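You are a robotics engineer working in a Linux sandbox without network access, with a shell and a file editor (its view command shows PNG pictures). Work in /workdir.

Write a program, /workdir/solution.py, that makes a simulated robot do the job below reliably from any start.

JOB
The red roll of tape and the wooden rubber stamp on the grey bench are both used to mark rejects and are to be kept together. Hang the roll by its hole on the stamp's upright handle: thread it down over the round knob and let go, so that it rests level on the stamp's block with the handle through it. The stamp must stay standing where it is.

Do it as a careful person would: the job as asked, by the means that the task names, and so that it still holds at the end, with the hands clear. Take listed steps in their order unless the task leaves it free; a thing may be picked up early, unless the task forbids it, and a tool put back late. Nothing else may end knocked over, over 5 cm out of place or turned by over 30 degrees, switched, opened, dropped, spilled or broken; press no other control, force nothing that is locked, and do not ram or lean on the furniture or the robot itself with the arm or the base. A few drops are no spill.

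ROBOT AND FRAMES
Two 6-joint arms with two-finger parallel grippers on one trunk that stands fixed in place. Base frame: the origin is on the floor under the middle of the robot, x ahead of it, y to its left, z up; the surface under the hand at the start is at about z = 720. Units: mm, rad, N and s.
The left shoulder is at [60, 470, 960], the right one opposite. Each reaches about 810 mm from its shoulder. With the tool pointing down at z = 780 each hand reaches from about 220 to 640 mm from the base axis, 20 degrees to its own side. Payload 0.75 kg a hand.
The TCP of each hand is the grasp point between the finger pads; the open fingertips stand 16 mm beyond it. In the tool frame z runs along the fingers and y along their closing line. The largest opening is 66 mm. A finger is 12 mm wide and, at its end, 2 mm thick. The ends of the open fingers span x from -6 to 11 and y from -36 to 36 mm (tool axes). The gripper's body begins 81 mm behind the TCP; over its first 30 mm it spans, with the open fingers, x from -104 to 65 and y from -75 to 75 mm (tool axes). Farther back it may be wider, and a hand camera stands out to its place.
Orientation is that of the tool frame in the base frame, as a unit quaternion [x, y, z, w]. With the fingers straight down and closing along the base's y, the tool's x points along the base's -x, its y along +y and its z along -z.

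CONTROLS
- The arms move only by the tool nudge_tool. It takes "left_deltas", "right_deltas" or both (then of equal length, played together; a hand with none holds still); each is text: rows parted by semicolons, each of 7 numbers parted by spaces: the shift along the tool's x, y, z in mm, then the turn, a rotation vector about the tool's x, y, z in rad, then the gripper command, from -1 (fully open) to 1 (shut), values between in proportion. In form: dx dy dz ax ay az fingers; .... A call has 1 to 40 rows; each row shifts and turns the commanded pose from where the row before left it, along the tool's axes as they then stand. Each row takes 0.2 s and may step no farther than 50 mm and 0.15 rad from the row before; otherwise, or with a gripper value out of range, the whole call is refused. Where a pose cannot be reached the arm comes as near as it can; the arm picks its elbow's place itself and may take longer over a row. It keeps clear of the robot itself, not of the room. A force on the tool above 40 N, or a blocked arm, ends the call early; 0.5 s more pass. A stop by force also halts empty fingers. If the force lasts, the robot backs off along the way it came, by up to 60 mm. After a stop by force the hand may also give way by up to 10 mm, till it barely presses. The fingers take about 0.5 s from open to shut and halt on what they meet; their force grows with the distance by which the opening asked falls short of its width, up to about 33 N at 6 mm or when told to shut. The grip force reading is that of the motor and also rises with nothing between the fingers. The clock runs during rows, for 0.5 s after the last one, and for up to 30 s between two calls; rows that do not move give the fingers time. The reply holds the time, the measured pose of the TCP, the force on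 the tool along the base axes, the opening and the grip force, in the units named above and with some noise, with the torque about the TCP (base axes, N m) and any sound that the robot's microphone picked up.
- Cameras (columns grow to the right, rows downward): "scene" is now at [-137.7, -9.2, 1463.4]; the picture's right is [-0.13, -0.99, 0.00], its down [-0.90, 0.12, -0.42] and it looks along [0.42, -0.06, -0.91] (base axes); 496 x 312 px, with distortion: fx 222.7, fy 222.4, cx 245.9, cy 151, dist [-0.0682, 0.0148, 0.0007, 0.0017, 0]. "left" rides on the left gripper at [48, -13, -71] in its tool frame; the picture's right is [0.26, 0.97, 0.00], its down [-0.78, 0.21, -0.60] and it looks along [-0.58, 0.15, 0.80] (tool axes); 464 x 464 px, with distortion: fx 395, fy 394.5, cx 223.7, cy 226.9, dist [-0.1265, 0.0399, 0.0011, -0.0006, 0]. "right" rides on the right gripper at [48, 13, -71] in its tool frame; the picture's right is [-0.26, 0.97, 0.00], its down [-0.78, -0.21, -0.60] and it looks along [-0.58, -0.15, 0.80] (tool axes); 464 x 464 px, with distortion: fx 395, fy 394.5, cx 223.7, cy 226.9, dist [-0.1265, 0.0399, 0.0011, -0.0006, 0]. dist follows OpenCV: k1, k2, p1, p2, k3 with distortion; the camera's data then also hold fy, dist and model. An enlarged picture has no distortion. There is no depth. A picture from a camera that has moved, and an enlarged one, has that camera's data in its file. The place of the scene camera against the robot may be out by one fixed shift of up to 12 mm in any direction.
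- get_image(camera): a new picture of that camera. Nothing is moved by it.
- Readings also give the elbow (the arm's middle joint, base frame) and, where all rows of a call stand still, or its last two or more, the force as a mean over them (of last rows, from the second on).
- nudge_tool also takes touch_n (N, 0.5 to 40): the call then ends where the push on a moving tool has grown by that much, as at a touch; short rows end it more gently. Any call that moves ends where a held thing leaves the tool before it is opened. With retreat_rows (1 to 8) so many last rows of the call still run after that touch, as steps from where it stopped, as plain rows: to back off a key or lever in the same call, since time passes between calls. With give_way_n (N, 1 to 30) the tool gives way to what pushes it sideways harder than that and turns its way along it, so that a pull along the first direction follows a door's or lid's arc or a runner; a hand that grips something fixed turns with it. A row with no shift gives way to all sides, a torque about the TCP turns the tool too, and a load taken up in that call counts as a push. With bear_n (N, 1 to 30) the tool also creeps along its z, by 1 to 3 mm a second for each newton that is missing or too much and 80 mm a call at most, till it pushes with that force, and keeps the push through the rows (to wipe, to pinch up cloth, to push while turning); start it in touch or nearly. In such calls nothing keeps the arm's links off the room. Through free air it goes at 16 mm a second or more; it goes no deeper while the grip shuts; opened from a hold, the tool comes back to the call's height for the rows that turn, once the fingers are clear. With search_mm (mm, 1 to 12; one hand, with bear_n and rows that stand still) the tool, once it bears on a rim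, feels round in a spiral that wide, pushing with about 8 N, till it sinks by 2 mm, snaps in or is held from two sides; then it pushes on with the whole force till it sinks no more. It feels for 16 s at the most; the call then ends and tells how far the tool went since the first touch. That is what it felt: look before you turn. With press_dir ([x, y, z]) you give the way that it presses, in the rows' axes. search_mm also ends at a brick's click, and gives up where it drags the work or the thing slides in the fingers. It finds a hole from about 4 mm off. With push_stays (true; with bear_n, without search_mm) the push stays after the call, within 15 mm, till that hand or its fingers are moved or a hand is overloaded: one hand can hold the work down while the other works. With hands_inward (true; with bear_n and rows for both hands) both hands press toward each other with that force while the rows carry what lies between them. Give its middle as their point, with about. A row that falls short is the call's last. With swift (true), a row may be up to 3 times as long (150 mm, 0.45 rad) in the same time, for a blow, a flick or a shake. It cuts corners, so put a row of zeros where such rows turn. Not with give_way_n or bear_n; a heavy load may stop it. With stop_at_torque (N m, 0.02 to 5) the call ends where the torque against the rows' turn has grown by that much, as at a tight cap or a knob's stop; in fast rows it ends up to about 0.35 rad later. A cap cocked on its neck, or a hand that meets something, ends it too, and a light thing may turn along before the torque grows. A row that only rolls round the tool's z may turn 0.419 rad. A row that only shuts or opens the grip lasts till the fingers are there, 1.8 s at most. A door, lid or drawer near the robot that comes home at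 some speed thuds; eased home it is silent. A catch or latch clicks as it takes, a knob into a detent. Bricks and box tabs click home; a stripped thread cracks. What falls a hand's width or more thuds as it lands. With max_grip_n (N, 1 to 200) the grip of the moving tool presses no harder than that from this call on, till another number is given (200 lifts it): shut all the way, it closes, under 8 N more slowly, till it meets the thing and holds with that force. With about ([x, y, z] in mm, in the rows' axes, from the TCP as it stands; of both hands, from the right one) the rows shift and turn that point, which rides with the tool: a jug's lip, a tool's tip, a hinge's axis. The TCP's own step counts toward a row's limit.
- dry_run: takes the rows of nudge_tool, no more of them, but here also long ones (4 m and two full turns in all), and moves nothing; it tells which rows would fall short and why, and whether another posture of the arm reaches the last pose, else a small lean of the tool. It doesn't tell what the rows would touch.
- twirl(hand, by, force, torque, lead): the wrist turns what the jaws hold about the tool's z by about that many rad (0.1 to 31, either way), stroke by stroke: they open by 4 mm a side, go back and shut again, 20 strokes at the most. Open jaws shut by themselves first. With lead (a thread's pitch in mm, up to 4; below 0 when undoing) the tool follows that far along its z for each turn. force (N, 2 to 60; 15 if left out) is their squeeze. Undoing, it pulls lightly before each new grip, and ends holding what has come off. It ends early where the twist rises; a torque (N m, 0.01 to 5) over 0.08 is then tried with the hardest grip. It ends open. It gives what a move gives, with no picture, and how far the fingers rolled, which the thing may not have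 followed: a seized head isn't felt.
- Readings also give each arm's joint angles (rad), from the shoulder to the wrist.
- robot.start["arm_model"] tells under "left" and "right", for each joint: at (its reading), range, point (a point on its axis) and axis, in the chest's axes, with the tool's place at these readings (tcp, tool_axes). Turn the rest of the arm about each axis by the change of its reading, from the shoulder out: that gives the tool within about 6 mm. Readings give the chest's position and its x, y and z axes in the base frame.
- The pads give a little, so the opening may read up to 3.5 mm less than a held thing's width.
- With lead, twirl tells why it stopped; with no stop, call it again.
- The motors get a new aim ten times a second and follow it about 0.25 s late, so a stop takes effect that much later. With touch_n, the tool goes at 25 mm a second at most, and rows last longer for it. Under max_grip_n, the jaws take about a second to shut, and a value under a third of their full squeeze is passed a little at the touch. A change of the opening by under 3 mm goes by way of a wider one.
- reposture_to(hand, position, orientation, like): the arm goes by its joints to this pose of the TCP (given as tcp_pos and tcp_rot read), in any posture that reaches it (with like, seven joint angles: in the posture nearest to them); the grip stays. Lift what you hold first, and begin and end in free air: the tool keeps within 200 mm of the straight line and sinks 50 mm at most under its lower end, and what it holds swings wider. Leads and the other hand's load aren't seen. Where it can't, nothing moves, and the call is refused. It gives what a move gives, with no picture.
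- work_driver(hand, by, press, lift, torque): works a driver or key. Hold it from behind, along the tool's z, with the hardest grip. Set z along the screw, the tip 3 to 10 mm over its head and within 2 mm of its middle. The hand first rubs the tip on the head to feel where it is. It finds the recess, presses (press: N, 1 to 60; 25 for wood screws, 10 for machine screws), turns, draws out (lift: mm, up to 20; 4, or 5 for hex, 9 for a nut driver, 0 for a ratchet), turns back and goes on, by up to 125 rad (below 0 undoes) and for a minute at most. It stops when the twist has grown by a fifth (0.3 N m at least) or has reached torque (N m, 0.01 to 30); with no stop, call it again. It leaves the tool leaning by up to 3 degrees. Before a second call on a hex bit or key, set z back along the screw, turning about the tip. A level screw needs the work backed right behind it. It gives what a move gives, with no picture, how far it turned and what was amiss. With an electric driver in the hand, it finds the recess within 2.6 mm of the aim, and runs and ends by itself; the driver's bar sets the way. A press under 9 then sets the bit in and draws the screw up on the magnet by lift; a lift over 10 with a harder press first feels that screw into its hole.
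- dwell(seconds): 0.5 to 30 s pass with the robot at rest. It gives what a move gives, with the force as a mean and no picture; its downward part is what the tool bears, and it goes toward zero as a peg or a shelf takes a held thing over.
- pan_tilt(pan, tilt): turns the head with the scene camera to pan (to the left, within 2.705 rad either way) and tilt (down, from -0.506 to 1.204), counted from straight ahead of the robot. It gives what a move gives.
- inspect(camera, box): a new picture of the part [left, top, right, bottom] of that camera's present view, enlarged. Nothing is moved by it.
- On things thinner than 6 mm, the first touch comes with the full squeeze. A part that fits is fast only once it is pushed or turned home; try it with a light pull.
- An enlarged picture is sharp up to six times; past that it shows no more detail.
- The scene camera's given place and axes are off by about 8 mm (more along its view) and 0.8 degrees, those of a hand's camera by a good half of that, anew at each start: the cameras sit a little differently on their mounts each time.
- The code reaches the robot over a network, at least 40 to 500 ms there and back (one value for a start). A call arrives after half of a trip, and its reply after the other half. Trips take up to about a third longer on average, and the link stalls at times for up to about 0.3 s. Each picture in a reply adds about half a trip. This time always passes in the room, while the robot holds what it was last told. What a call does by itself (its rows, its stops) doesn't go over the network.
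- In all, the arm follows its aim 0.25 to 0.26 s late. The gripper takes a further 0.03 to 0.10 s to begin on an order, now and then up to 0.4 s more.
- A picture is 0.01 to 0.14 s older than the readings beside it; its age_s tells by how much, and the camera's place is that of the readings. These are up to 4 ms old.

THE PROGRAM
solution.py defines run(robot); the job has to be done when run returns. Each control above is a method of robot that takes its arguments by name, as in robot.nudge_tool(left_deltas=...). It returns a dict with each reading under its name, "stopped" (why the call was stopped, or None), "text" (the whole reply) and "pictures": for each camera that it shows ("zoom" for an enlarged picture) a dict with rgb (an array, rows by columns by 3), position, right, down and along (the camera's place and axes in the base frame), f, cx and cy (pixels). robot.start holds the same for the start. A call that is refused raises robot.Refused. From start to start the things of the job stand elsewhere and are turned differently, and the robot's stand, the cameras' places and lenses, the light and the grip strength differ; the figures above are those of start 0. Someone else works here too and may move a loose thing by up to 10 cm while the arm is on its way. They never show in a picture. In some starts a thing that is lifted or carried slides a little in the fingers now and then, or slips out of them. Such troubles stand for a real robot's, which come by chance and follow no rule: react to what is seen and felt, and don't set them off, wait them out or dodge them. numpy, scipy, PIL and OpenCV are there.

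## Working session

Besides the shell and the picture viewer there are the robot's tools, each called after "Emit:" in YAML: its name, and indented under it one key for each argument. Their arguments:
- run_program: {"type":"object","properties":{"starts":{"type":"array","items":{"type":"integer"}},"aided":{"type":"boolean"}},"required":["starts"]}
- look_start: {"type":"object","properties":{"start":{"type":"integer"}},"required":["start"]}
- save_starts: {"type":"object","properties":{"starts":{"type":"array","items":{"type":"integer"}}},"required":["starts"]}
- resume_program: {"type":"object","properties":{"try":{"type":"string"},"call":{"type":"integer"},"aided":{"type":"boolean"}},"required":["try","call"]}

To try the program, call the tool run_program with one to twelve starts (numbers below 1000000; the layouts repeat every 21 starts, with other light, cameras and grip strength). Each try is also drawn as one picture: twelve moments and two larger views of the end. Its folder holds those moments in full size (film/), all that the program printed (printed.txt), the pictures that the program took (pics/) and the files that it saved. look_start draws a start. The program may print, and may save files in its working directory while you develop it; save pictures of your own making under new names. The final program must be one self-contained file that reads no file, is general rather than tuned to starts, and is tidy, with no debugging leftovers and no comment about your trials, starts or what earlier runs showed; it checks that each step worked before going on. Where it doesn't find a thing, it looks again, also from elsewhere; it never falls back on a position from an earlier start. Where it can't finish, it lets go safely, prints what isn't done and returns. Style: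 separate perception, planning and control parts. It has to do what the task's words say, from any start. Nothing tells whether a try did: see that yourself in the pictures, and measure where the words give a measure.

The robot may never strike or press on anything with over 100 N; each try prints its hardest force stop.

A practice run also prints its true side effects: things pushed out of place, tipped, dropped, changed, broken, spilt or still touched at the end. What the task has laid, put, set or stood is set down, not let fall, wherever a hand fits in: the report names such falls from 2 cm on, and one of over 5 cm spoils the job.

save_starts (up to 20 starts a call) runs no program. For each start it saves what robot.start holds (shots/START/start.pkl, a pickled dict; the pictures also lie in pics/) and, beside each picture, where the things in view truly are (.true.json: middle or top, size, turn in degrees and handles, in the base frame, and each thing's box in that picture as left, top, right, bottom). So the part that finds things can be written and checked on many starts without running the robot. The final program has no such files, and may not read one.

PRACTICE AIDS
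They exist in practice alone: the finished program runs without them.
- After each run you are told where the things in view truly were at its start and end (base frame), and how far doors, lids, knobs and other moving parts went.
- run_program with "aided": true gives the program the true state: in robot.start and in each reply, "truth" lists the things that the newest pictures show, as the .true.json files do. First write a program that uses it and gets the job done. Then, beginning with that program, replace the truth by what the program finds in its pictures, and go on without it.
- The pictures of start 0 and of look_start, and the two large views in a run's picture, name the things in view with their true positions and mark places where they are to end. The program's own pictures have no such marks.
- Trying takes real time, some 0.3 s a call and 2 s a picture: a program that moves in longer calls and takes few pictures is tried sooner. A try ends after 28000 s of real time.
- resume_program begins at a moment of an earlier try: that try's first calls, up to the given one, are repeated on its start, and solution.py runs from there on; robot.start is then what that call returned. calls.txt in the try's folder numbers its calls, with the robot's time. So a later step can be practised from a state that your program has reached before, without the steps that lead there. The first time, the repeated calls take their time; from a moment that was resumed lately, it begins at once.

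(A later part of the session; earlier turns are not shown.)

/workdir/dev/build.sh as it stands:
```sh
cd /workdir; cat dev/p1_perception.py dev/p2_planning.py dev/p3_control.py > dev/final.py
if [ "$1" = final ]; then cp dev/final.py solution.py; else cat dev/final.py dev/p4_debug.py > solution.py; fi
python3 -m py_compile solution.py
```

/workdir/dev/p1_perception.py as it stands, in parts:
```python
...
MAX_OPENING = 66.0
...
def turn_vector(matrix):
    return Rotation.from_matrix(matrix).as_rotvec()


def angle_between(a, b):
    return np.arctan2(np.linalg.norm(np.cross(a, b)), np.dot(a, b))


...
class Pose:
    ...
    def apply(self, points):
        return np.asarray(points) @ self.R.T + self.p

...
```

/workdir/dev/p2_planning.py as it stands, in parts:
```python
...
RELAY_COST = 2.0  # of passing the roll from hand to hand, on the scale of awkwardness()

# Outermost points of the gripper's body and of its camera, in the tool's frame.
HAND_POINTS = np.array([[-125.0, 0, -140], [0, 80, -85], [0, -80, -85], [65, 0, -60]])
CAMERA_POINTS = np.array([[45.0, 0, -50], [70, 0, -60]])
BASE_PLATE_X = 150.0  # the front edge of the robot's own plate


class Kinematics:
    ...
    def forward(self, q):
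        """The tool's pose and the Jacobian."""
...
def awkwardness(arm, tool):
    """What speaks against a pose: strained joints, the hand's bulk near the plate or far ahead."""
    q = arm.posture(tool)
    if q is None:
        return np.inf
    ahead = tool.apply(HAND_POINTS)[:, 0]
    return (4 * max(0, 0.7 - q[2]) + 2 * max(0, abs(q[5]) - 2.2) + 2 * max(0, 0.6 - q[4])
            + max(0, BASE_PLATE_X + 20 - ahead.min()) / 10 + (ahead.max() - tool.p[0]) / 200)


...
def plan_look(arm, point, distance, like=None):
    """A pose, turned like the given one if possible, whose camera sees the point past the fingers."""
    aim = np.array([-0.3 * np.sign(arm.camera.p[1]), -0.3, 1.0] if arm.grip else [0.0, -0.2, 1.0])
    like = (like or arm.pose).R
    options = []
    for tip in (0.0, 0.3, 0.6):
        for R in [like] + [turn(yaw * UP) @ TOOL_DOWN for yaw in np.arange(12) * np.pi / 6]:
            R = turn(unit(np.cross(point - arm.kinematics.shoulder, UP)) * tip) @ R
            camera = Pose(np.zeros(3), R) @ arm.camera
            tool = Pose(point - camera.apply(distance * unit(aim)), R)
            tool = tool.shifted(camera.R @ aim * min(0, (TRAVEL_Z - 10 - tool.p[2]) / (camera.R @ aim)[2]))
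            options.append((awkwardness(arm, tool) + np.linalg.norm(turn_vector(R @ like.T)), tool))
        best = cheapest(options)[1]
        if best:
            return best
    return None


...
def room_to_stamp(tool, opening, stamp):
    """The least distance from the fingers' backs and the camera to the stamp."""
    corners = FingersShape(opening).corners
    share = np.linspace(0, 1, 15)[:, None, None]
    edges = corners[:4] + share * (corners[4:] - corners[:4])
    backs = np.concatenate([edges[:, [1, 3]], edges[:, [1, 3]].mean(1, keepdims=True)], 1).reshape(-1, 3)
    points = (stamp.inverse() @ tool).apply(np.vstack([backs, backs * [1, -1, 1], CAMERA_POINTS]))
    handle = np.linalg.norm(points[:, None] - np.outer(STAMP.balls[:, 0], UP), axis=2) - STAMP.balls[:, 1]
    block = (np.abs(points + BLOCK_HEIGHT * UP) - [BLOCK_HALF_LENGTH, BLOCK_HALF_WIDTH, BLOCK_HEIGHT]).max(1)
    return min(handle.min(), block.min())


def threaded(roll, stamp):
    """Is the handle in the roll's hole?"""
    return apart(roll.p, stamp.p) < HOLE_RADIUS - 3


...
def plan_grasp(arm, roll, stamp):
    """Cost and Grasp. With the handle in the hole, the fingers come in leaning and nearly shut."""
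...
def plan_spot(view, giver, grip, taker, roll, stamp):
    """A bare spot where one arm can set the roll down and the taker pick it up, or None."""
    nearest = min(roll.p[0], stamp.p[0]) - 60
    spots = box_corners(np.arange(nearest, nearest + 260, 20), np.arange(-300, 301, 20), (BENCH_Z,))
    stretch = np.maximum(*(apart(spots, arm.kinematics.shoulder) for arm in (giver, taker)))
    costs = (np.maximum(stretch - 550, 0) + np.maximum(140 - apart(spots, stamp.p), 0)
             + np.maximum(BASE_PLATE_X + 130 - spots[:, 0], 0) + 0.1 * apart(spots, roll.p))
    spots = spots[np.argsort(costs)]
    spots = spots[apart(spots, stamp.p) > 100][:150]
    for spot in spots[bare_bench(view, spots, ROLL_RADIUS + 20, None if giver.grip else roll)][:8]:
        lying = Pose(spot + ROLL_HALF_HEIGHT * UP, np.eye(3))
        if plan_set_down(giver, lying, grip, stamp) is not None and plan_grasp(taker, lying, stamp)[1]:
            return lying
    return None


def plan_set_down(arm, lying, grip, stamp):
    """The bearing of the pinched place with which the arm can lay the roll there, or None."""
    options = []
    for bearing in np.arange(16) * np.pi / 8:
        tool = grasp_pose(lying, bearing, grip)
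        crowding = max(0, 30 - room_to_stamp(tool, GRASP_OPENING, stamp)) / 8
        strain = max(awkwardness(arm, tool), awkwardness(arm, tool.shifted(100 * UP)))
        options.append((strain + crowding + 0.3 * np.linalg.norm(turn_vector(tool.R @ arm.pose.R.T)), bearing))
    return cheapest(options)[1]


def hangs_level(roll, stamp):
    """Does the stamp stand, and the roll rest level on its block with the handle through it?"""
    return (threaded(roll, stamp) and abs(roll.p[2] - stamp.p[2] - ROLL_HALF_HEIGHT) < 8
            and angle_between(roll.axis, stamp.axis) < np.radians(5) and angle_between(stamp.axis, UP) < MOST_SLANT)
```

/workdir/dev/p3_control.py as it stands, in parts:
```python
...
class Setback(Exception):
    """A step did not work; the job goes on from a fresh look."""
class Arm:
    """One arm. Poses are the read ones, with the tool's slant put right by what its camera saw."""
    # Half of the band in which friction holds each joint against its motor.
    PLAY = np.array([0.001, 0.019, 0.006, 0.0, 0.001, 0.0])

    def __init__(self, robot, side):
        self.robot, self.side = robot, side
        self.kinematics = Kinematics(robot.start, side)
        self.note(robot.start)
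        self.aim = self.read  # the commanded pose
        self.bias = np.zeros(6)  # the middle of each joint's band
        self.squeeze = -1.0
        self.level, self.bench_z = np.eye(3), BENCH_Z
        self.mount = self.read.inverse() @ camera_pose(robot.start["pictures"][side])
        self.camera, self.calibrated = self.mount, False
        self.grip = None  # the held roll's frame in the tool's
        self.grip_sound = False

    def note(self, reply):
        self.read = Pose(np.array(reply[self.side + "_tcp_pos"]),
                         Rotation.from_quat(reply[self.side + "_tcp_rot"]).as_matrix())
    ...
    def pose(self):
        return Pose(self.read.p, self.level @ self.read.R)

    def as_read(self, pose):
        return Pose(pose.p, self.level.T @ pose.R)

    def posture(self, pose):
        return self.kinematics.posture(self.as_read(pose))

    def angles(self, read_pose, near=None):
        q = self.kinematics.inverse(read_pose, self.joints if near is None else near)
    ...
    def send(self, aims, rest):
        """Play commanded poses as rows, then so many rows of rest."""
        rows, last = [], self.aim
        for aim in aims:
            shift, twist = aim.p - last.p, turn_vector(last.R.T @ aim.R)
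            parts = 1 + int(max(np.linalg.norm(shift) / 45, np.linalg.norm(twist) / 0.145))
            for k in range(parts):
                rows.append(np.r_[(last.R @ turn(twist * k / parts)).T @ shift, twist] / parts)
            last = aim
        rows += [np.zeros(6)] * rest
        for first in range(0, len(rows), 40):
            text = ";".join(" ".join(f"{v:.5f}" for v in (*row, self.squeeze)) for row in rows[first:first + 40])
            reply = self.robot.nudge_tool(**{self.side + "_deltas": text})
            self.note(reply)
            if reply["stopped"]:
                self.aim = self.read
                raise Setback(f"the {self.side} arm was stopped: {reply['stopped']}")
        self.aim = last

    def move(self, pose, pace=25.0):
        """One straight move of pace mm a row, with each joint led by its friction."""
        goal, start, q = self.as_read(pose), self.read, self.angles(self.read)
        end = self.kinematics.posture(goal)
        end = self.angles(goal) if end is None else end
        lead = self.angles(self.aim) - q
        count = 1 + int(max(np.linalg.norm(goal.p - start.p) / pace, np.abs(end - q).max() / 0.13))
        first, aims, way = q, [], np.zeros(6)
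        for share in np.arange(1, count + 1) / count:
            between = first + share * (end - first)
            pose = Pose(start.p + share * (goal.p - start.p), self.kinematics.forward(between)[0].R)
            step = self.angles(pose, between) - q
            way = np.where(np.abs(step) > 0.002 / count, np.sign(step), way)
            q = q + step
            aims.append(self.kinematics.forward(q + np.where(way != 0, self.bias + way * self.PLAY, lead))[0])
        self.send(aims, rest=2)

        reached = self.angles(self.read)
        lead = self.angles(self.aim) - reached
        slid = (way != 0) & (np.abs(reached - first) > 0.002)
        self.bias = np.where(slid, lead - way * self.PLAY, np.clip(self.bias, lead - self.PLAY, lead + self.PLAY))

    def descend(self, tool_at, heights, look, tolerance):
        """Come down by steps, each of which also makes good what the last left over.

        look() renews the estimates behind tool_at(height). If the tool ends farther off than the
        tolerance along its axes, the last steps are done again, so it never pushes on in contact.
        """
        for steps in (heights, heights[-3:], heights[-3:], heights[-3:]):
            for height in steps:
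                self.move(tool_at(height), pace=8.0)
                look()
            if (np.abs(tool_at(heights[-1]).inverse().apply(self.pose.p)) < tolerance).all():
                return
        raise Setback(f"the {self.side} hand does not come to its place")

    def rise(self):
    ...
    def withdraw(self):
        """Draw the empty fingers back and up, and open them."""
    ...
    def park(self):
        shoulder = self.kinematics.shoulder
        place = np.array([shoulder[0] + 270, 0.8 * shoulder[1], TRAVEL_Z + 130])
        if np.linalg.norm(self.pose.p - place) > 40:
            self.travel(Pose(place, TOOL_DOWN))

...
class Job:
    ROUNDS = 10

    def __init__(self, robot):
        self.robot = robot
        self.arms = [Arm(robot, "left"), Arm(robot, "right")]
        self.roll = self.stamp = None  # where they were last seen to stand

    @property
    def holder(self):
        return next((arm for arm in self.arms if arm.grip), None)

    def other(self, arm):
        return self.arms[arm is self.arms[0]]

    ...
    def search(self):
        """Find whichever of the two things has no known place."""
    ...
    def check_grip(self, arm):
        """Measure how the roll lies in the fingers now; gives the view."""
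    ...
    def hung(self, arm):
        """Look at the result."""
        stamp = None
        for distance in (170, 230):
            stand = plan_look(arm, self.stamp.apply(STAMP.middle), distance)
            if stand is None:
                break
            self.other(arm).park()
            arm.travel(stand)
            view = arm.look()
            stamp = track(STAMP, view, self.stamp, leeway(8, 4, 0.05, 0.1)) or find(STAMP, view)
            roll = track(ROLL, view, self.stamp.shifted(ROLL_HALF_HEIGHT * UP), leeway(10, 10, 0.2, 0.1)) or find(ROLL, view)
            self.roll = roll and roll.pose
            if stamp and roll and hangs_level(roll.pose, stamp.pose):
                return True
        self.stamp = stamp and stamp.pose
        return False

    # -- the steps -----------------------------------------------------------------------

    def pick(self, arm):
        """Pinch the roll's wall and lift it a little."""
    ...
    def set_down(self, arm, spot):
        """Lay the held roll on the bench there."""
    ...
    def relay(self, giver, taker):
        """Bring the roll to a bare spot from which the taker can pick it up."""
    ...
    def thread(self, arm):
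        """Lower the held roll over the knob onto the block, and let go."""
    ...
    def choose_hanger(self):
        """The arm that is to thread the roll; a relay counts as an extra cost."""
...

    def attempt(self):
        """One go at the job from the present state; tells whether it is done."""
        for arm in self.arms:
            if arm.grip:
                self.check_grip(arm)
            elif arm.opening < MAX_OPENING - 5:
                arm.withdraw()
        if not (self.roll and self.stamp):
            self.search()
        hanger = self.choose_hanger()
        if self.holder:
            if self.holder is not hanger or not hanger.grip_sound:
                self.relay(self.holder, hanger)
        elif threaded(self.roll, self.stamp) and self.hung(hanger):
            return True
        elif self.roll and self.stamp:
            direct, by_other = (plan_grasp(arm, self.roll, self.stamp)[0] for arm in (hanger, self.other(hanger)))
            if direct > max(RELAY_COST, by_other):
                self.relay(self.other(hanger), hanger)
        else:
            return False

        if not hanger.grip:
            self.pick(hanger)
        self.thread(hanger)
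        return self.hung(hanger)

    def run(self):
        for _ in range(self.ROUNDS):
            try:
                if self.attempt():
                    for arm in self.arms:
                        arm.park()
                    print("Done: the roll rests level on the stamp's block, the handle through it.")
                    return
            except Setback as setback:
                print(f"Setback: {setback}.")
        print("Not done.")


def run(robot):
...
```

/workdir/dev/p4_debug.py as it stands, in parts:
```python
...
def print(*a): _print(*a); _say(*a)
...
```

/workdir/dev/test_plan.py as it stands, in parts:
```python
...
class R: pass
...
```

```bash
cd /workdir; cat > dev/sub.py <<'E'
def sub(f,pairs):
    s=open(f).read()
    for a,b in pairs:
        assert s.count(a)==1,(f,a,s.count(a))
        s=s.replace(a,b)
    open(f,'w').write(s)
E
PYTHONPATH=dev python3 - <<'E'
from sub import sub
sub('dev/p2_planning.py',[
('''# Outermost points of the gripper's body and of its camera, in the tool's frame.
HAND_POINTS = np.array([[-125.0, 0, -140], [0, 80, -85], [0, -80, -85], [65, 0, -60]])
CAMERA_POINTS = np.array([[45.0, 0, -50], [70, 0, -60]])
BASE_PLATE_X = 150.0  # the front edge of the robot's own plate
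''','''# In the tool's frame: balls (x, y, z, radius) that enclose the hand, and the lowest points of its camera.
HAND_BALLS = np.array([[0, 30, -15, 40], [0, -30, -15, 40], [0, 38, -80, 55], [0, -38, -80, 55],
                       [60, 0, -80, 25], [-100, 0, -115, 35]], float)
CAMERA_POINTS = np.array([[45.0, 0, -50], [70, 0, -60]])
PLATE_FRONT, PLATE_TOP = 160.0, 830.0  # of the robot's own plate, which the hands must keep clear of
'''),
('''    """What speaks against a pose: strained joints, the hand's bulk near the plate or far ahead."""
    q = arm.posture(tool)
    if q is None:
        return np.inf
    ahead = tool.apply(HAND_POINTS)[:, 0]
    return (4 * max(0, 0.7 - q[2]) + 2 * max(0, abs(q[5]) - 2.2) + 2 * max(0, 0.6 - q[4])
            + max(0, BASE_PLATE_X + 20 - ahead.min()) / 10 + (ahead.max() - tool.p[0]) / 200)
''','''    """What speaks against a pose: strained joints, the hand near the plate or far ahead, a snag met there."""
    tool = arm.as_read(tool)
    balls, radii = tool.apply(HAND_BALLS[:, :3]), HAND_BALLS[:, 3]
    room = (np.linalg.norm(np.maximum(balls[:, ::2] - [PLATE_FRONT, PLATE_TOP], 0), axis=1) - radii).min()
    q = arm.kinematics.posture(tool) if room > 2 else None
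    if q is None:
        return np.inf
    strain = 4 * max(0, 0.7 - q[2]) + 2 * max(0, abs(q[5]) - 2.2) + 2 * max(0, 0.6 - q[4])
    snags = sum(np.linalg.norm(snag.p - tool.p) + 60 * turn_between(snag.R, tool.R) < 50 for snag in arm.snags)
    return strain + max(0, 20 - room) / 8 + ((balls[:, 0] + radii).max() - tool.p[0]) / 200 + 3 * snags
'''),
('np.linalg.norm(turn_vector(R @ like.T))','turn_between(like, R)'),
('0.3 * np.linalg.norm(turn_vector(tool.R @ arm.pose.R.T))','0.3 * turn_between(arm.pose.R, tool.R)'),
('BASE_PLATE_X + 130 - spots','PLATE_FRONT + 130 - spots'),
])
sub('dev/p1_perception.py',[
('''def angle_between(a, b):''','''def turn_between(R, S):
    return np.linalg.norm(turn_vector(S @ R.T))


def angle_between(a, b):'''),
])
sub('dev/p3_control.py',[
('''    PLAY = np.array([0.001, 0.019, 0.006, 0.0, 0.001, 0.0])
''','''    PLAY = np.array([0.001, 0.019, 0.006, 0.0, 0.001, 0.0])
    MOST_BIAS = 0.045
'''),
('''        self.grip_sound = False

''','''        self.grip_sound = False
        self.snags = []  # poses at which a move came to nothing

'''),
('''    def posture(self, pose):
        return self.kinematics.posture(self.as_read(pose))

''',''),
('''            if reply["stopped"]:
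                self.aim = self.read
                raise Setback(f"the {self.side} arm was stopped: {reply['stopped']}")
''','''            fault = reply["stopped"] or next((key for key in reply if "out of reach" in key), None)
            if fault:
                self.aim = self.read
                self.snags.append(self.read)
                raise Setback(f"the {self.side} arm did not get there ({fault})")
'''),
('''        self.bias = np.where(slid, lead - way * self.PLAY, np.clip(self.bias, lead - self.PLAY, lead + self.PLAY))
''','''        bias = np.where(slid, lead - way * self.PLAY, np.clip(self.bias, lead - self.PLAY, lead + self.PLAY))
        # More than sag explains means that the robot has set its commanded pose anew.
        self.bias = np.clip(bias, -self.MOST_BIAS, self.MOST_BIAS)
        if (self.bias != bias).any():
            self.aim = self.kinematics.forward(reached + lead + self.bias - bias)[0]
'''),
('''        raise Setback(f"the {self.side} hand does not come to its place")
''','''        self.snags.append(self.read)
        raise Setback(f"the {self.side} hand does not come to its place")
'''),
])
E
sh dev/build.sh; cat dev/test_plan.py; cat runs/011_start3/printed.txt; ls runs/011_start3
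```

```text
import sys,json,time,pickle; sys.path.insert(0,'dev')
from final import *
np.set_printoptions(precision=2,suppress=True,linewidth=200)
class R: pass
for i in range(21):
    r=R(); r.start=s=pickle.load(open(f'shots/{i}/start.pkl','rb')); T={x['name']:x for x in json.load(open(f'shots/{i}/pics/000_scene.true.json'))['things']}
    roll=Pose(np.array(T['roll of marking tape']['centre']),np.eye(3)); st=Pose(np.r_[T['rubber stamp']['centre'][:2],737],turn(np.radians(T['rubber stamp']['yaw'])*UP))
    t0=time.time(); out=f'{i} '
    for side in ('left','right'):
        a=Arm(r,side); c,p=plan_grasp(a,roll,st); c2,w=plan_threading(a,st,pinch(a))
        out+=f'| {side} grasp {c:.1f} '+(f'{np.degrees(p.bearing):.0f} ' if p else '')+f'thread {c2:.1f} '+(f'{np.degrees(w.bearing):.0f} {np.degrees(w.lean):.0f} q{a.posture(w.roll_pose(st,12)@pinch(a).inverse())}' if w else '')
    print(out,f'{time.time()-t0:.1f}s')
Setback: the left arm was stopped: stopped in row 10 (left hand): the held thing left the tool; the commanded pose is now the measured one.
Setback: the roll is not in the fingers.
Setback: the left hand does not come to its place.
Setback: the left hand does not come to its place.
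Setback: the left hand does not come to its place.
Setback: the left hand does not come to its place.
Setback: the roll has moved.
Setback: the roll is no longer where it was.
Setback: the roll is no longer where it was.
Setback: the roll is no longer where it was.
Not done.
calls.txt
dbg.txt
film
film.png
log.pkl
pics
printed.txt
solution.py
```

```bash
cd /workdir; PYTHONPATH=dev python3 - <<'E'
from sub import sub
s=open('dev/p3_control.py').read()
i=s.index('    def attempt(self):')
s=s[:i]+'''    def attempt(self):
        """One go at the job from the present state."""
        for arm in self.arms:
            if arm.grip:
                self.check_grip(arm)
            elif arm.opening < MAX_OPENING - 5:
                arm.withdraw()
        if not (self.roll and self.stamp):
            self.search()
        hanger = self.choose_hanger()
        if self.holder:
            if self.holder is not hanger or not hanger.grip_sound:
                self.relay(self.holder, hanger)
        elif threaded(self.roll, self.stamp) and self.hung(hanger):
            return
        else:
            direct, by_other = (plan_grasp(arm, self.roll, self.stamp)[0] for arm in (hanger, self.other(hanger)))
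            if direct > max(RELAY_COST, by_other):
                self.relay(self.other(hanger), hanger)

        if not hanger.grip:
            self.pick(hanger)
        self.thread(hanger)
        if not self.hung(hanger):
            raise Setback("the roll does not rest level on the block")

    def clear_hands(self):
        """Lay the roll down if it is still held, and take the hands out of the way."""
        if self.holder:
            self.check_grip(self.holder)
            if self.stamp:
                self.relay(self.holder, self.holder)
            else:
                self.set_down(self.holder, self.roll.p)
        for arm in self.arms:
            if arm.opening < MAX_OPENING - 5:
                arm.withdraw()
            arm.park()

    def persist(self, step, tries):
        """Repeat a step till it goes through; tells whether it did."""
        for _ in range(tries):
            try:
                step()
                return True
            except (Setback, self.robot.Refused) as setback:
                print(f"Setback: {setback}.")
        return False


def run(robot):
    job = Job(robot)
    if job.persist(job.attempt, 12):
        print("Done: the roll rests level on the stamp's block, with the handle through it.")
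    else:
        print("Not done: the roll does not hang level on the stamp's handle.")
    if not job.persist(job.clear_hands, 3):
        print("Not done: the hands could not be taken clear.")
'''
open('dev/p3_control.py','w').write(s)
sub('dev/p3_control.py',[
('''    ROUNDS = 10

''','''    """The job's steps, and what is known of the two things."""

'''),
('''        """Look at the result."""
        stamp = None
''','''        """Look at the result, if need be from two distances, and tell whether it is right."""
        roll = stamp = None
'''),
('''            self.roll = roll and roll.pose
            if stamp and roll and hangs_level(roll.pose, stamp.pose):
                return True
        self.stamp = stamp and stamp.pose
        return False
''','''            if stamp and roll and hangs_level(roll.pose, stamp.pose):
                return True
        self.roll, self.stamp = roll and roll.pose, stamp and stamp.pose
        if not (roll and stamp):
            raise Setback("the roll and the stamp are not both to be seen there")
        return False
'''),
])
sub('dev/p2_planning.py',[
('''    """The least distance from the fingers' backs and the camera to the stamp."""
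''','''    """The least distance from the fingers' backs and the camera to the stamp."""
    if stamp is None:
        return np.inf
'''),
('np.radians(5)','np.radians(7)'),
])
E
sed -i 's/q{a.posture(/q{a.kinematics.posture(/' dev/test_plan.py; sh dev/build.sh; python3 dev/test_plan.py
```

```text
0 | left grasp inf thread 0.7 270 20 q[0.78 0.81 1.42 0.45 0.82 0.08]| right grasp 0.7 -140 thread 0.7 90 20 q[0.97 0.77 1.52 0.14 0.51 1.26] 0.4s
1 | left grasp 4.5 46 thread 2.3 240 20 q[ 1.14  0.66  1.75 -0.28  0.41  2.14]| right grasp 0.5 -151 thread 1.4 75 20 q[ 0.87  0.97  1.11  0.38  1.15 -0.33] 0.5s
2 | left grasp 2.6 98 thread 0.7 90 20 q[ 0.58  0.73  1.59  0.48  0.84 -0.22]| right grasp 0.5 -149 thread 2.7 270 28 q[1.04 1.02 1.07 0.06 0.57 1.47] 0.5s
3 | left grasp inf thread 0.6 90 20 q[ 0.47  0.67  1.72  0.37  0.96 -0.77]| right grasp 0.5 -156 thread inf  0.3s
4 | left grasp inf thread 0.7 90 20 q[ 0.58  0.97  1.1   0.4   1.09 -0.15]| right grasp 0.4 -149 thread 2.6 270 28 q[0.92 1.01 1.07 0.1  0.57 1.39] 0.3s
5 | left grasp 4.4 39 thread 0.6 90 20 q[ 0.91  1.    1.03  0.14  1.43 -1.21]| right grasp 0.8 -28 thread 2.2 60 20 q[0.99 1.03 0.98 0.37 1.01 0.27] 0.3s
6 | left grasp 0.5 146 thread 0.6 90 20 q[ 0.73  0.69  1.68  0.36  0.98 -0.78]| right grasp 0.5 -149 thread 2.6 315 20 q[ 1.24  0.98  1.07 -0.08  0.74  1.77] 0.3s
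7 | left grasp inf thread 1.2 90 20 q[0.92 0.51 2.09 0.68 0.33 0.32]| right grasp 0.6 -155 thread 0.7 270 20 q[1.11 0.81 1.43 0.28 0.6  0.89] 0.3s
8 | left grasp inf thread 0.6 270 20 q[ 0.83  0.97  1.11  0.11  1.4  -1.28]| right grasp 1.0 -35 thread 3.3 210 20 q[1.05 1.03 0.98 0.24 0.84 0.9 ] 0.3s
9 | left grasp 5.7 179 thread 1.0 90 20 q[ 0.85  0.59  1.9  -0.14  0.31  1.83]| right grasp 0.5 -150 thread 3.2 165 20 q[ 1.1   1.06  0.92 -0.22  0.87  2.19] 0.3s
10 | left grasp inf thread 0.5 90 20 q[ 0.98  0.97  1.11  0.13  1.39 -1.23]| right grasp 0.6 -155 thread 1.5 75 20 q[1.02 1.   1.04 0.39 1.03 0.12] 0.3s
11 | left grasp 4.5 45 thread 0.7 270 20 q[0.58 0.7  1.67 0.5  0.63 0.22]| right grasp 0.5 -150 thread inf  0.3s
12 | left grasp inf thread 0.7 270 20 q[ 0.85  0.86  1.33  0.43  0.93 -0.06]| right grasp 1.0 -18 thread 0.9 90 20 q[ 1.08  0.67  1.72 -0.13  0.4   1.83] 0.3s
13 | left grasp inf thread 0.9 90 20 q[0.74 0.65 1.78 0.35 0.41 0.86]| right grasp 0.5 -136 thread 2.2 240 20 q[0.91 1.05 0.94 0.24 0.87 0.88] 0.3s
14 | left grasp inf thread 0.5 90 20 q[ 1.04  0.78  1.5  -0.2   0.54  2.03]| right grasp 0.5 -154 thread 0.7 270 20 q[ 0.76  1.01  1.01  0.38  1.17 -0.24] 0.3s
15 | left grasp 0.6 136 thread 0.6 270 20 q[ 0.66  0.98  1.08  0.06  1.42 -1.4 ]| right grasp 0.6 -119 thread inf  0.2s
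16 | left grasp 2.7 71 thread 0.7 90 20 q[ 0.6   0.66  1.75  0.49  0.81 -0.39]| right grasp 0.5 -148 thread 2.6 270 28 q[ 1.17  1.    1.09 -0.19  0.57  1.93] 0.4s
17 | left grasp inf thread 0.6 270 20 q[ 0.61  0.79  1.47  0.34  1.09 -0.73]| right grasp 0.5 -141 thread 4.0 120 28 q[ 1.16  1.05  0.99 -0.17  0.62  1.9 ] 0.3s
18 | left grasp 0.6 137 thread 1.5 270 20 q[ 1.04  0.91  1.22 -0.39  0.85  2.79]| right grasp 0.6 -142 thread 1.7 270 20 q[ 1.06  0.98  1.07 -0.38  0.96  2.88] 0.3s
19 | left grasp 5.5 185 thread 0.7 270 20 q[0.65 0.82 1.41 0.45 0.83 0.08]| right grasp 0.5 -154 thread 0.6 90 20 q[0.91 0.98 1.07 0.19 0.77 1.07] 0.3s
20 | left grasp inf thread 1.4 105 20 q[ 0.63  1.02  1.01  0.34  1.27 -0.51]| right grasp 0.8 -131 thread 1.1 285 20 q[ 1.08  1.05  0.93 -0.22  0.86  2.21] 0.3s
```

Emit:
run_program:
  starts: [3,1,2,5,6,7,8]
  aided: true

```text
start 3: the program ran to its end; ended at 140 s after 93 calls; force stops 0; side effects: none; picture: runs/014_start3/film.png
truly, at the start (base frame, mm): roll of marking tape middle [343.0, -173.0, 729.0], turned -92.0 degrees; rubber stamp middle [357.0, 215.0, 759.0], turned -57.0 degrees; circuit board middle [521.0, -120.0, 729.0], turned -86.0 degrees; test button middle [492.0, -290.0, 772.0], slid to -0.0 (shut 0.0, open 4.0); lid middle [621.0, 260.0, 930.0], turned -70.0 degrees; small white cup middle [521.0, 100.0, 759.0], turned -90.0 degrees; battery pack middle [561.0, 0.0, 731.0], turned -80.0 degrees; flash button middle [492.0, -340.0, 772.0], slid to -0.0 (shut 0.0, open 4.0); hex key middle [596.0, -160.0, 722.0], turned -85.0 degrees; water bottle middle [621.0, 260.0, 826.0], turned -70.0 degrees; aluminium plate middle [511.0, 370.0, 721.0], turned -96.0 degrees; tester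 lid middle [628.0, -370.0, 800.0], turned to -0.0 degrees (shut 0.0, open 100.0)
truly, at the end (base frame, mm): roll of marking tape middle [359.0, 214.0, 746.0], turned 159.0 degrees; rubber stamp middle [357.0, 215.0, 759.0], turned -56.0 degrees; flash button middle [492.0, -340.0, 772.0], slid to -0.0 (shut 0.0, open 4.0); test button middle [492.0, -290.0, 772.0], slid to -0.0 (shut 0.0, open 4.0); tester lid clamp middle [571.0, -468.0, 817.0], turned to 90.0 degrees (shut 0.0, open 90.0); lid middle [621.0, 260.0, 930.0], turned -70.0 degrees; aluminium plate middle [511.0, 370.0, 721.0], turned -96.0 degrees; tester lid middle [628.0, -370.0, 800.0], turned to -0.0 degrees (shut 0.0, open 100.0); water bottle middle [621.0, 260.0, 826.0], turned -70.0 degrees; reset button middle [630.0, 495.0, 787.0], slid to -0.0 (shut 0.0, open 4.0); sprung pin bed middle [630.0, -370.0, 768.0], slid to -0.0 (shut 0.0, open 1.0); aluminium plate middle [611.0, 390.0, 721.0], turned -82.0 degrees; small white cup middle [521.0, 100.0, 759.0], turned -90.0 degrees; circuit board middle [521.0, -120.0, 729.0], turned -86.0 degrees; hex key middle [596.0, -160.0, 722.0], turned -85.0 degrees; main switch middle [550.0, 700.0, 791.0], turned to 0.0 degrees (shut 0.0, open 90.0)
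truly, parts that move: test button slides from 0 (shut) to 4 (open) mm: -0 at the start, -0 to -0 on the way, -0 at the end; flash button slides from 0 (shut) to 4 (open) mm: -0 at the start, -0 to -0 on the way, -0 at the end; tester lid turns from 0 (shut) to 100 (open) degrees: -0 at the start, -0 to -0 on the way, -0 at the end; inspect button slides from 0 (shut) to 4 (open) mm: -0 at the start, -0 to -0 on the way, -0 at the end; engrave button slides from 0 (shut) to 4 (open) mm: -0 at the start, -0 to -0 on the way, -0 at the end; reset button slides from 0 (shut) to 4 (open) mm: -0 at the start, -0 to -0 on the way, -0 at the end; main switch turns from 0 (shut) to 90 (open) degrees: 0 at the start, 0 to 0 on the way, 0 at the end; tester lid clamp turns from 0 (shut) to 90 (open) degrees: 90 at the start, 90 to 90 on the way, 90 at the end
Done: the roll rests level on the stamp's block, with the handle through it.

start 1: the program ran to its end; ended at 77 s after 52 calls; force stops 0; side effects: none; picture: runs/014_start1/film.png
truly, at the start (base frame, mm): roll of marking tape middle [326.0, -140.0, 729.0], turned -144.0 degrees; rubber stamp middle [314.0, -1.0, 759.0], turned -106.0 degrees; test button middle [492.0, -340.0, 772.0], slid to -0.0 (shut 0.0, open 4.0); flash button middle [492.0, -390.0, 772.0], slid to -0.0 (shut 0.0, open 4.0); circuit board middle [514.0, -170.0, 729.0], turned -86.0 degrees; tester lid clamp middle [571.0, -518.0, 817.0], turned to 90.0 degrees (shut 0.0, open 90.0); tester lid middle [628.0, -420.0, 800.0], turned to -0.0 degrees (shut 0.0, open 100.0); small white cup middle [514.0, 50.0, 759.0], turned -90.0 degrees; lid middle [614.0, 210.0, 930.0], turned -70.0 degrees; hex key middle [589.0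, -210.0, 722.0], turned -85.0 degrees; sprung pin bed middle [630.0, -420.0, 768.0], slid to -0.0 (shut 0.0, open 1.0); battery pack middle [554.0, -50.0, 731.0], turned -80.0 degrees; water bottle middle [614.0, 210.0, 826.0], turned -70.0 degrees
truly, at the end (base frame, mm): roll of marking tape middle [317.0, 0.0, 746.0], turned -27.0 degrees; rubber stamp middle [314.0, -1.0, 759.0], turned -106.0 degrees; flash button middle [492.0, -390.0, 772.0], slid to -0.0 (shut 0.0, open 4.0); test button middle [492.0, -340.0, 772.0], slid to -0.0 (shut 0.0, open 4.0); inspect button middle [550.0, 470.0, 787.0], slid to -0.0 (shut 0.0, open 4.0); aluminium plate middle [504.0, 320.0, 721.0], turned -96.0 degrees; tester lid clamp middle [571.0, -518.0, 817.0], turned to 90.0 degrees (shut 0.0, open 90.0); lid middle [614.0, 210.0, 930.0], turned -70.0 degrees; engrave button middle [550.0, 550.0, 787.0], slid to -0.0 (shut 0.0, open 4.0); tester lid middle [628.0, -420.0, 800.0], turned to -0.0 degrees (shut 0.0, open 100.0); reset button middle [630.0, 445.0, 787.0], slid to -0.0 (shut 0.0, open 4.0); sprung pin bed middle [630.0, -420.0, 768.0], slid to -0.0 (shut 0.0, open 1.0); circuit board middle [514.0, -170.0, 729.0], turned -86.0 degrees; water bottle middle [614.0, 210.0, 826.0], turned -70.0 degrees; aluminium plate middle [604.0, 340.0, 721.0], turned -82.0 degrees; hex key middle [589.0, -210.0, 722.0], turned -85.0 degrees
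truly, parts that move: test button slides from 0 (shut) to 4 (open) mm: -0 at the start, -0 to -0 on the way, -0 at the end; flash button slides from 0 (shut) to 4 (open) mm: -0 at the start, -0 to -0 on the way, -0 at the end; tester lid clamp turns from 0 (shut) to 90 (open) degrees: 90 at the start, 90 to 90 on the way, 90 at the end; tester lid turns from 0 (shut) to 100 (open) degrees: -0 at the start, -0 to -0 on the way, -0 at the end; sprung pin bed slides from 0 (shut) to 1 (open) mm: -0 at the start, -0 to -0 on the way, -0 at the end; inspect button slides from 0 (shut) to 4 (open) mm: -0 at the start, -0 to -0 on the way, -0 at the end; engrave button slides from 0 (shut) to 4 (open) mm: -0 at the start, -0 to -0 on the way, -0 at the end; reset button slides from 0 (shut) to 4 (open) mm: -0 at the start, -0 to -0 on the way, -0 at the end
Done: the roll rests level on the stamp's block, with the handle through it.

start 2: the program ran to its end; ended at 101 s after 64 calls; force stops 0; side effects: none; picture: runs/014_start2/film.png
truly, at the start (base frame, mm): roll of marking tape middle [373.0, -54.0, 729.0], turned -115.0 degrees; rubber stamp middle [396.0, 122.0, 759.0], turned -27.0 degrees; lid middle [580.0, 178.0, 930.0], turned -70.0 degrees; circuit board middle [480.0, -202.0, 729.0], turned -86.0 degrees; battery pack middle [520.0, -82.0, 731.0], turned -80.0 degrees; small white cup middle [480.0, 18.0, 759.0], turned -90.0 degrees; test button middle [492.0, -340.0, 772.0], slid to -0.0 (shut 0.0, open 4.0); water bottle middle [580.0, 178.0, 826.0], turned -70.0 degrees; hex key middle [555.0, -242.0, 722.0], turned -85.0 degrees; aluminium plate middle [470.0, 288.0, 721.0], turned -96.0 degrees; flash button middle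 [492.0, -390.0, 772.0], slid to -0.0 (shut 0.0, open 4.0); aluminium plate middle [570.0, 308.0, 721.0], turned -82.0 degrees; battery pack middle [650.0, -17.0, 731.0], turned -95.0 degrees; inspect button middle [550.0, 470.0, 787.0], slid to -0.0 (shut 0.0, open 4.0); tester lid middle [628.0, -420.0, 800.0], turned to -0.0 degrees (shut 0.0, open 100.0); reset button middle [630.0, 445.0, 787.0], slid to -0.0 (shut 0.0, open 4.0)
truly, at the end (base frame, mm): roll of marking tape middle [397.0, 121.0, 746.0], turned 165.0 degrees; rubber stamp middle [396.0, 122.0, 759.0], turned -27.0 degrees; flash button middle [492.0, -390.0, 772.0], slid to -0.0 (shut 0.0, open 4.0); test button middle [492.0, -340.0, 772.0], slid to -0.0 (shut 0.0, open 4.0); inspect button middle [550.0, 470.0, 787.0], slid to -0.0 (shut 0.0, open 4.0); aluminium plate middle [470.0, 288.0, 721.0], turned -96.0 degrees; lid middle [580.0, 178.0, 930.0], turned -70.0 degrees; tester lid clamp middle [571.0, -518.0, 817.0], turned to 90.0 degrees (shut 0.0, open 90.0); circuit board middle [480.0, -202.0, 729.0], turned -86.0 degrees; engrave button middle [550.0, 550.0, 787.0], slid to -0.0 (shut 0.0, open 4.0); tester lid middle [628.0, -420.0, 800.0], turned to -0.0 degrees (shut 0.0, open 100.0); hex key middle [555.0, -242.0, 722.0], turned -85.0 degrees; water bottle middle [580.0, 178.0, 826.0], turned -70.0 degrees; aluminium plate middle [570.0, 308.0, 721.0], turned -82.0 degrees; reset button middle [630.0, 445.0, 787.0], slid to -0.0 (shut 0.0, open 4.0); sprung pin bed middle [630.0, -420.0, 768.0], slid to -0.0 (shut 0.0, open 1.0)
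truly, parts that move: test button slides from 0 (shut) to 4 (open) mm: -0 at the start, -0 to -0 on the way, -0 at the end; flash button slides from 0 (shut) to 4 (open) mm: -0 at the start, -0 to -0 on the way, -0 at the end; inspect button slides from 0 (shut) to 4 (open) mm: -0 at the start, -0 to -0 on the way, -0 at the end; tester lid turns from 0 (shut) to 100 (open) degrees: -0 at the start, -0 to -0 on the way, -0 at the end; reset button slides from 0 (shut) to 4 (open) mm: -0 at the start, -0 to -0 on the way, -0 at the end; engrave button slides from 0 (shut) to 4 (open) mm: -0 at the start, -0 to -0 on the way, -0 at the end; tester lid clamp turns from 0 (shut) to 90 (open) degrees: 90 at the start, 90 to 90 on the way, 90 at the end; sprung pin bed slides from 0 (shut) to 1 (open) mm: -0 at the start, -0 to -0 on the way, -0 at the end
Done: the roll rests level on the stamp's block, with the handle through it.

start 5: the program ran to its end; ended at 148 s after 100 calls; force stops 0; side effects: none; picture: runs/014_start5/film.png
truly, at the start (base frame, mm): roll of marking tape middle [237.0, -131.0, 729.0], turned 17.0 degrees; rubber stamp middle [307.0, 89.0, 759.0], turned -119.0 degrees; lid middle [609.0, 210.0, 930.0], turned -70.0 degrees; test button middle [492.0, -340.0, 772.0], slid to -0.0 (shut 0.0, open 4.0); circuit board middle [509.0, -170.0, 729.0], turned -86.0 degrees; flash button middle [492.0, -390.0, 772.0], slid to -0.0 (shut 0.0, open 4.0); small white cup middle [509.0, 50.0, 759.0], turned -90.0 degrees; battery pack middle [549.0, -50.0, 731.0], turned -80.0 degrees; hex key middle [584.0, -210.0, 722.0], turned -85.0 degrees; water bottle middle [609.0, 210.0, 826.0], turned -70.0 degrees
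truly, at the end (base frame, mm): roll of marking tape middle [310.0, 89.0, 746.0], turned -147.0 degrees; rubber stamp middle [307.0, 89.0, 759.0], turned -119.0 degrees; flash button middle [492.0, -390.0, 772.0], slid to -0.0 (shut 0.0, open 4.0); test button middle [492.0, -340.0, 772.0], slid to -0.0 (shut 0.0, open 4.0); inspect button middle [550.0, 470.0, 787.0], slid to -0.0 (shut 0.0, open 4.0); aluminium plate middle [499.0, 320.0, 721.0], turned -96.0 degrees; lid middle [609.0, 210.0, 930.0], turned -70.0 degrees; tester lid clamp middle [571.0, -518.0, 817.0], turned to 90.0 degrees (shut 0.0, open 90.0); engrave button middle [550.0, 550.0, 787.0], slid to -0.0 (shut 0.0, open 4.0); tester lid middle [628.0, -420.0, 800.0], turned to -0.0 degrees (shut 0.0, open 100.0); reset button middle [630.0, 445.0, 787.0], slid to -0.0 (shut 0.0, open 4.0); water bottle middle [609.0, 210.0, 826.0], turned -70.0 degrees; sprung pin bed middle [630.0, -420.0, 768.0], slid to -0.0 (shut 0.0, open 1.0); circuit board middle [509.0, -170.0, 729.0], turned -86.0 degrees; aluminium plate middle [599.0, 340.0, 721.0], turned -82.0 degrees; hex key middle [584.0, -210.0, 722.0], turned -85.0 degrees
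truly, parts that move: test button slides from 0 (shut) to 4 (open) mm: -0 at the start, -0 to -0 on the way, -0 at the end; flash button slides from 0 (shut) to 4 (open) mm: -0 at the start, -0 to -0 on the way, -0 at the end; inspect button slides from 0 (shut) to 4 (open) mm: -0 at the start, -0 to -0 on the way, -0 at the end; engrave button slides from 0 (shut) to 4 (open) mm: -0 at the start, -0 to -0 on the way, -0 at the end; reset button slides from 0 (shut) to 4 (open) mm: -0 at the start, -0 to -0 on the way, -0 at the end; main switch turns from 0 (shut) to 90 (open) degrees: 0 at the start, 0 to 0 on the way, 0 at the end; tester lid clamp turns from 0 (shut) to 90 (open) degrees: 90 at the start, 90 to 90 on the way, 90 at the end; tester lid turns from 0 (shut) to 100 (open) degrees: -0 at the start, -0 to -0 on the way, -0 at the end
Done: the roll rests level on the stamp's block, with the handle through it.

start 6: the program ran to its end; ended at 151 s after 103 calls; force stops 0; side effects: none; picture: runs/014_start6/film.png
truly, at the start (base frame, mm): roll of marking tape middle [387.0, -22.0, 729.0], turned -63.0 degrees; rubber stamp middle [288.0, 145.0, 759.0], turned -73.0 degrees; lid middle [621.0, 260.0, 930.0], turned -70.0 degrees; water bottle middle [621.0, 260.0, 826.0], turned -70.0 degrees; small white cup middle [521.0, 100.0, 759.0], turned -90.0 degrees; aluminium plate middle [511.0, 370.0, 721.0], turned -96.0 degrees; circuit board middle [521.0, -120.0, 729.0], turned -86.0 degrees; test button middle [492.0, -290.0, 772.0], slid to -0.0 (shut 0.0, open 4.0); battery pack middle [561.0, 0.0, 731.0], turned -80.0 degrees; aluminium plate middle [611.0, 390.0, 721.0], turned -82.0 degrees; inspect button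 middle [550.0, 520.0, 787.0], slid to -0.0 (shut 0.0, open 4.0); flash button middle [492.0, -340.0, 772.0], slid to -0.0 (shut 0.0, open 4.0); hex key middle [596.0, -160.0, 722.0], turned -85.0 degrees; reset button middle [630.0, 495.0, 787.0], slid to -0.0 (shut 0.0, open 4.0); battery pack middle [691.0, 65.0, 731.0], turned -95.0 degrees; circuit board middle [761.0, 150.0, 729.0], turned 3.0 degrees
truly, at the end (base frame, mm): roll of marking tape middle [290.0, 144.0, 746.0], turned 177.0 degrees; rubber stamp middle [288.0, 145.0, 759.0], turned -72.0 degrees; flash button middle [492.0, -340.0, 772.0], slid to -0.0 (shut 0.0, open 4.0); test button middle [492.0, -290.0, 772.0], slid to -0.0 (shut 0.0, open 4.0); tester lid clamp middle [571.0, -468.0, 817.0], turned to 90.0 degrees (shut 0.0, open 90.0); lid middle [621.0, 260.0, 930.0], turned -70.0 degrees; aluminium plate middle [511.0, 370.0, 721.0], turned -96.0 degrees; tester lid middle [628.0, -370.0, 800.0], turned to -0.0 degrees (shut 0.0, open 100.0); water bottle middle [621.0, 260.0, 826.0], turned -70.0 degrees; sprung pin bed middle [630.0, -370.0, 768.0], slid to -0.0 (shut 0.0, open 1.0); reset button middle [630.0, 495.0, 787.0], slid to -0.0 (shut 0.0, open 4.0); aluminium plate middle [611.0, 390.0, 721.0], turned -82.0 degrees; small white cup middle [521.0, 100.0, 759.0], turned -90.0 degrees; circuit board middle [521.0, -120.0, 729.0], turned -86.0 degrees; hex key middle [596.0, -160.0, 722.0], turned -85.0 degrees; main switch middle [550.0, 700.0, 791.0], turned to 0.0 degrees (shut 0.0, open 90.0)
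truly, parts that move: test button slides from 0 (shut) to 4 (open) mm: -0 at the start, -0 to -0 on the way, -0 at the end; inspect button slides from 0 (shut) to 4 (open) mm: -0 at the start, -0 to -0 on the way, -0 at the end; flash button slides from 0 (shut) to 4 (open) mm: -0 at the start, -0 to -0 on the way, -0 at the end; reset button slides from 0 (shut) to 4 (open) mm: -0 at the start, -0 to -0 on the way, -0 at the end; engrave button slides from 0 (shut) to 4 (open) mm: -0 at the start, -0 to -0 on the way, -0 at the end; main switch turns from 0 (shut) to 90 (open) degrees: 0 at the start, 0 to 0 on the way, 0 at the end; tester lid clamp turns from 0 (shut) to 90 (open) degrees: 90 at the start, 90 to 90 on the way, 90 at the end; tester lid turns from 0 (shut) to 100 (open) degrees: -0 at the start, -0 to -0 on the way, -0 at the end
Setback: the roll has moved.
Done: the roll rests level on the stamp's block, with the handle through it.

start 7: the program ran to its end; ended at 84 s after 52 calls; force stops 0; side effects: none; picture: runs/014_start7/film.png
truly, at the start (base frame, mm): roll of marking tape middle [317.0, -187.0, 729.0], turned 126.0 degrees; rubber stamp middle [273.0, 80.0, 759.0], turned 1.0 degrees; lid middle [538.0, 210.0, 930.0], turned -70.0 degrees; small white cup middle [438.0, 50.0, 759.0], turned -90.0 degrees; test button middle [492.0, -340.0, 772.0], slid to -0.0 (shut 0.0, open 4.0); water bottle middle [538.0, 210.0, 826.0], turned -70.0 degrees; circuit board middle [438.0, -170.0, 729.0], turned -86.0 degrees; battery pack middle [478.0, -50.0, 731.0], turned -80.0 degrees; flash button middle [492.0, -390.0, 772.0], slid to -0.0 (shut 0.0, open 4.0); hex key middle [513.0, -210.0, 722.0], turned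 -85.0 degrees; battery pack middle [608.0, 15.0, 731.0], turned -95.0 degrees; aluminium plate middle [428.0, 320.0, 721.0], turned -96.0 degrees; tester lid middle [628.0, -420.0, 800.0], turned to -0.0 degrees (shut 0.0, open 100.0); tester lid clamp middle [571.0, -518.0, 817.0], turned to 90.0 degrees (shut 0.0, open 90.0); sprung pin bed middle [630.0, -420.0, 768.0], slid to -0.0 (shut 0.0, open 1.0); circuit board middle [678.0, 100.0, 729.0], turned 3.0 degrees
truly, at the end (base frame, mm): roll of marking tape middle [273.0, 77.0, 746.0], turned -171.0 degrees; rubber stamp middle [273.0, 81.0, 759.0], turned 1.0 degrees; flash button middle [492.0, -390.0, 772.0], slid to -0.0 (shut 0.0, open 4.0); test button middle [492.0, -340.0, 772.0], slid to -0.0 (shut 0.0, open 4.0); lid middle [538.0, 210.0, 930.0], turned -70.0 degrees; aluminium plate middle [428.0, 320.0, 721.0], turned -96.0 degrees; inspect button middle [550.0, 470.0, 787.0], slid to -0.0 (shut 0.0, open 4.0); tester lid clamp middle [571.0, -518.0, 817.0], turned to 90.0 degrees (shut 0.0, open 90.0); water bottle middle [538.0, 210.0, 826.0], turned -70.0 degrees; aluminium plate middle [528.0, 340.0, 721.0], turned -82.0 degrees; engrave button middle [550.0, 550.0, 787.0], slid to -0.0 (shut 0.0, open 4.0); circuit board middle [438.0, -170.0, 729.0], turned -86.0 degrees; tester lid middle [628.0, -420.0, 800.0], turned to -0.0 degrees (shut 0.0, open 100.0); hex key middle [513.0, -210.0, 722.0], turned -85.0 degrees; reset button middle [630.0, 445.0, 787.0], slid to -0.0 (shut 0.0, open 4.0); sprung pin bed middle [630.0, -420.0, 768.0], slid to -0.0 (shut 0.0, open 1.0)
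truly, parts that move: test button slides from 0 (shut) to 4 (open) mm: -0 at the start, -0 to -0 on the way, -0 at the end; flash button slides from 0 (shut) to 4 (open) mm: -0 at the start, -0 to -0 on the way, -0 at the end; tester lid turns from 0 (shut) to 100 (open) degrees: -0 at the start, -0 to -0 on the way, -0 at the end; tester lid clamp turns from 0 (shut) to 90 (open) degrees: 90 at the start, 90 to 90 on the way, 90 at the end; sprung pin bed slides from 0 (shut) to 1 (open) mm: -0 at the start, -0 to -0 on the way, -0 at the end; inspect button slides from 0 (shut) to 4 (open) mm: -0 at the start, -0 to -0 on the way, -0 at the end; reset button slides from 0 (shut) to 4 (open) mm: -0 at the start, -0 to -0 on the way, -0 at the end; engrave button slides from 0 (shut) to 4 (open) mm: -0 at the start, -0 to -0 on the way, -0 at the end
Done: the roll rests level on the stamp's block, with the handle through it.

start 8: the program ran to its end; ended at 117 s after 87 calls; force stops 0; side effects: none; picture: runs/014_start8/film.png
truly, at the start (base frame, mm): roll of marking tape middle [248.0, -205.0, 729.0], turned -162.0 degrees; rubber stamp middle [333.0, 123.0, 759.0], turned 61.0 degrees; lid middle [543.0, 210.0, 930.0], turned -70.0 degrees; small white cup middle [443.0, 50.0, 759.0], turned -90.0 degrees; water bottle middle [543.0, 210.0, 826.0], turned -70.0 degrees; battery pack middle [483.0, -50.0, 731.0], turned -80.0 degrees; test button middle [492.0, -340.0, 772.0], slid to -0.0 (shut 0.0, open 4.0); circuit board middle [443.0, -170.0, 729.0], turned -86.0 degrees; flash button middle [492.0, -390.0, 772.0], slid to -0.0 (shut 0.0, open 4.0); hex key middle [518.0, -210.0, 722.0], turned -85.0 degrees; battery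 pack middle [613.0, 15.0, 731.0], turned -95.0 degrees; aluminium plate middle [433.0, 320.0, 721.0], turned -96.0 degrees; tester lid middle [628.0, -420.0, 800.0], turned to -0.0 degrees (shut 0.0, open 100.0); tester lid clamp middle [571.0, -518.0, 817.0], turned to 90.0 degrees (shut 0.0, open 90.0); aluminium plate middle [533.0, 340.0, 721.0], turned -82.0 degrees; sprung pin bed middle [630.0, -420.0, 768.0], slid to -0.0 (shut 0.0, open 1.0)
truly, at the end (base frame, mm): roll of marking tape middle [335.0, 119.0, 746.0], turned 22.0 degrees; rubber stamp middle [333.0, 123.0, 759.0], turned 61.0 degrees; lid middle [543.0, 210.0, 930.0], turned -70.0 degrees; flash button middle [492.0, -390.0, 772.0], slid to -0.0 (shut 0.0, open 4.0); test button middle [492.0, -340.0, 772.0], slid to -0.0 (shut 0.0, open 4.0); aluminium plate middle [433.0, 320.0, 721.0], turned -96.0 degrees; inspect button middle [550.0, 470.0, 787.0], slid to -0.0 (shut 0.0, open 4.0); water bottle middle [543.0, 210.0, 826.0], turned -70.0 degrees; tester lid clamp middle [571.0, -518.0, 817.0], turned to 90.0 degrees (shut 0.0, open 90.0); aluminium plate middle [533.0, 340.0, 721.0], turned -82.0 degrees; engrave button middle [550.0, 550.0, 787.0], slid to -0.0 (shut 0.0, open 4.0); circuit board middle [443.0, -170.0, 729.0], turned -86.0 degrees; tester lid middle [628.0, -420.0, 800.0], turned to -0.0 degrees (shut 0.0, open 100.0); hex key middle [518.0, -210.0, 722.0], turned -85.0 degrees; reset button middle [630.0, 445.0, 787.0], slid to -0.0 (shut 0.0, open 4.0); sprung pin bed middle [630.0, -420.0, 768.0], slid to -0.0 (shut 0.0, open 1.0)
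truly, parts that move: test button slides from 0 (shut) to 4 (open) mm: -0 at the start, -0 to -0 on the way, -0 at the end; flash button slides from 0 (shut) to 4 (open) mm: -0 at the start, -0 to -0 on the way, -0 at the end; tester lid turns from 0 (shut) to 100 (open) degrees: -0 at the start, -0 to -0 on the way, -0 at the end; tester lid clamp turns from 0 (shut) to 90 (open) degrees: 90 at the start, 90 to 90 on the way, 90 at the end; sprung pin bed slides from 0 (shut) to 1 (open) mm: -0 at the start, -0 to -0 on the way, -0 at the end; inspect button slides from 0 (shut) to 4 (open) mm: -0 at the start, -0 to -0 on the way, -0 at the end; engrave button slides from 0 (shut) to 4 (open) mm: -0 at the start, -0 to -0 on the way, -0 at the end; reset button slides from 0 (shut) to 4 (open) mm: -0 at the start, -0 to -0 on the way, -0 at the end
Done: the roll rests level on the stamp's block, with the handle through it.
```

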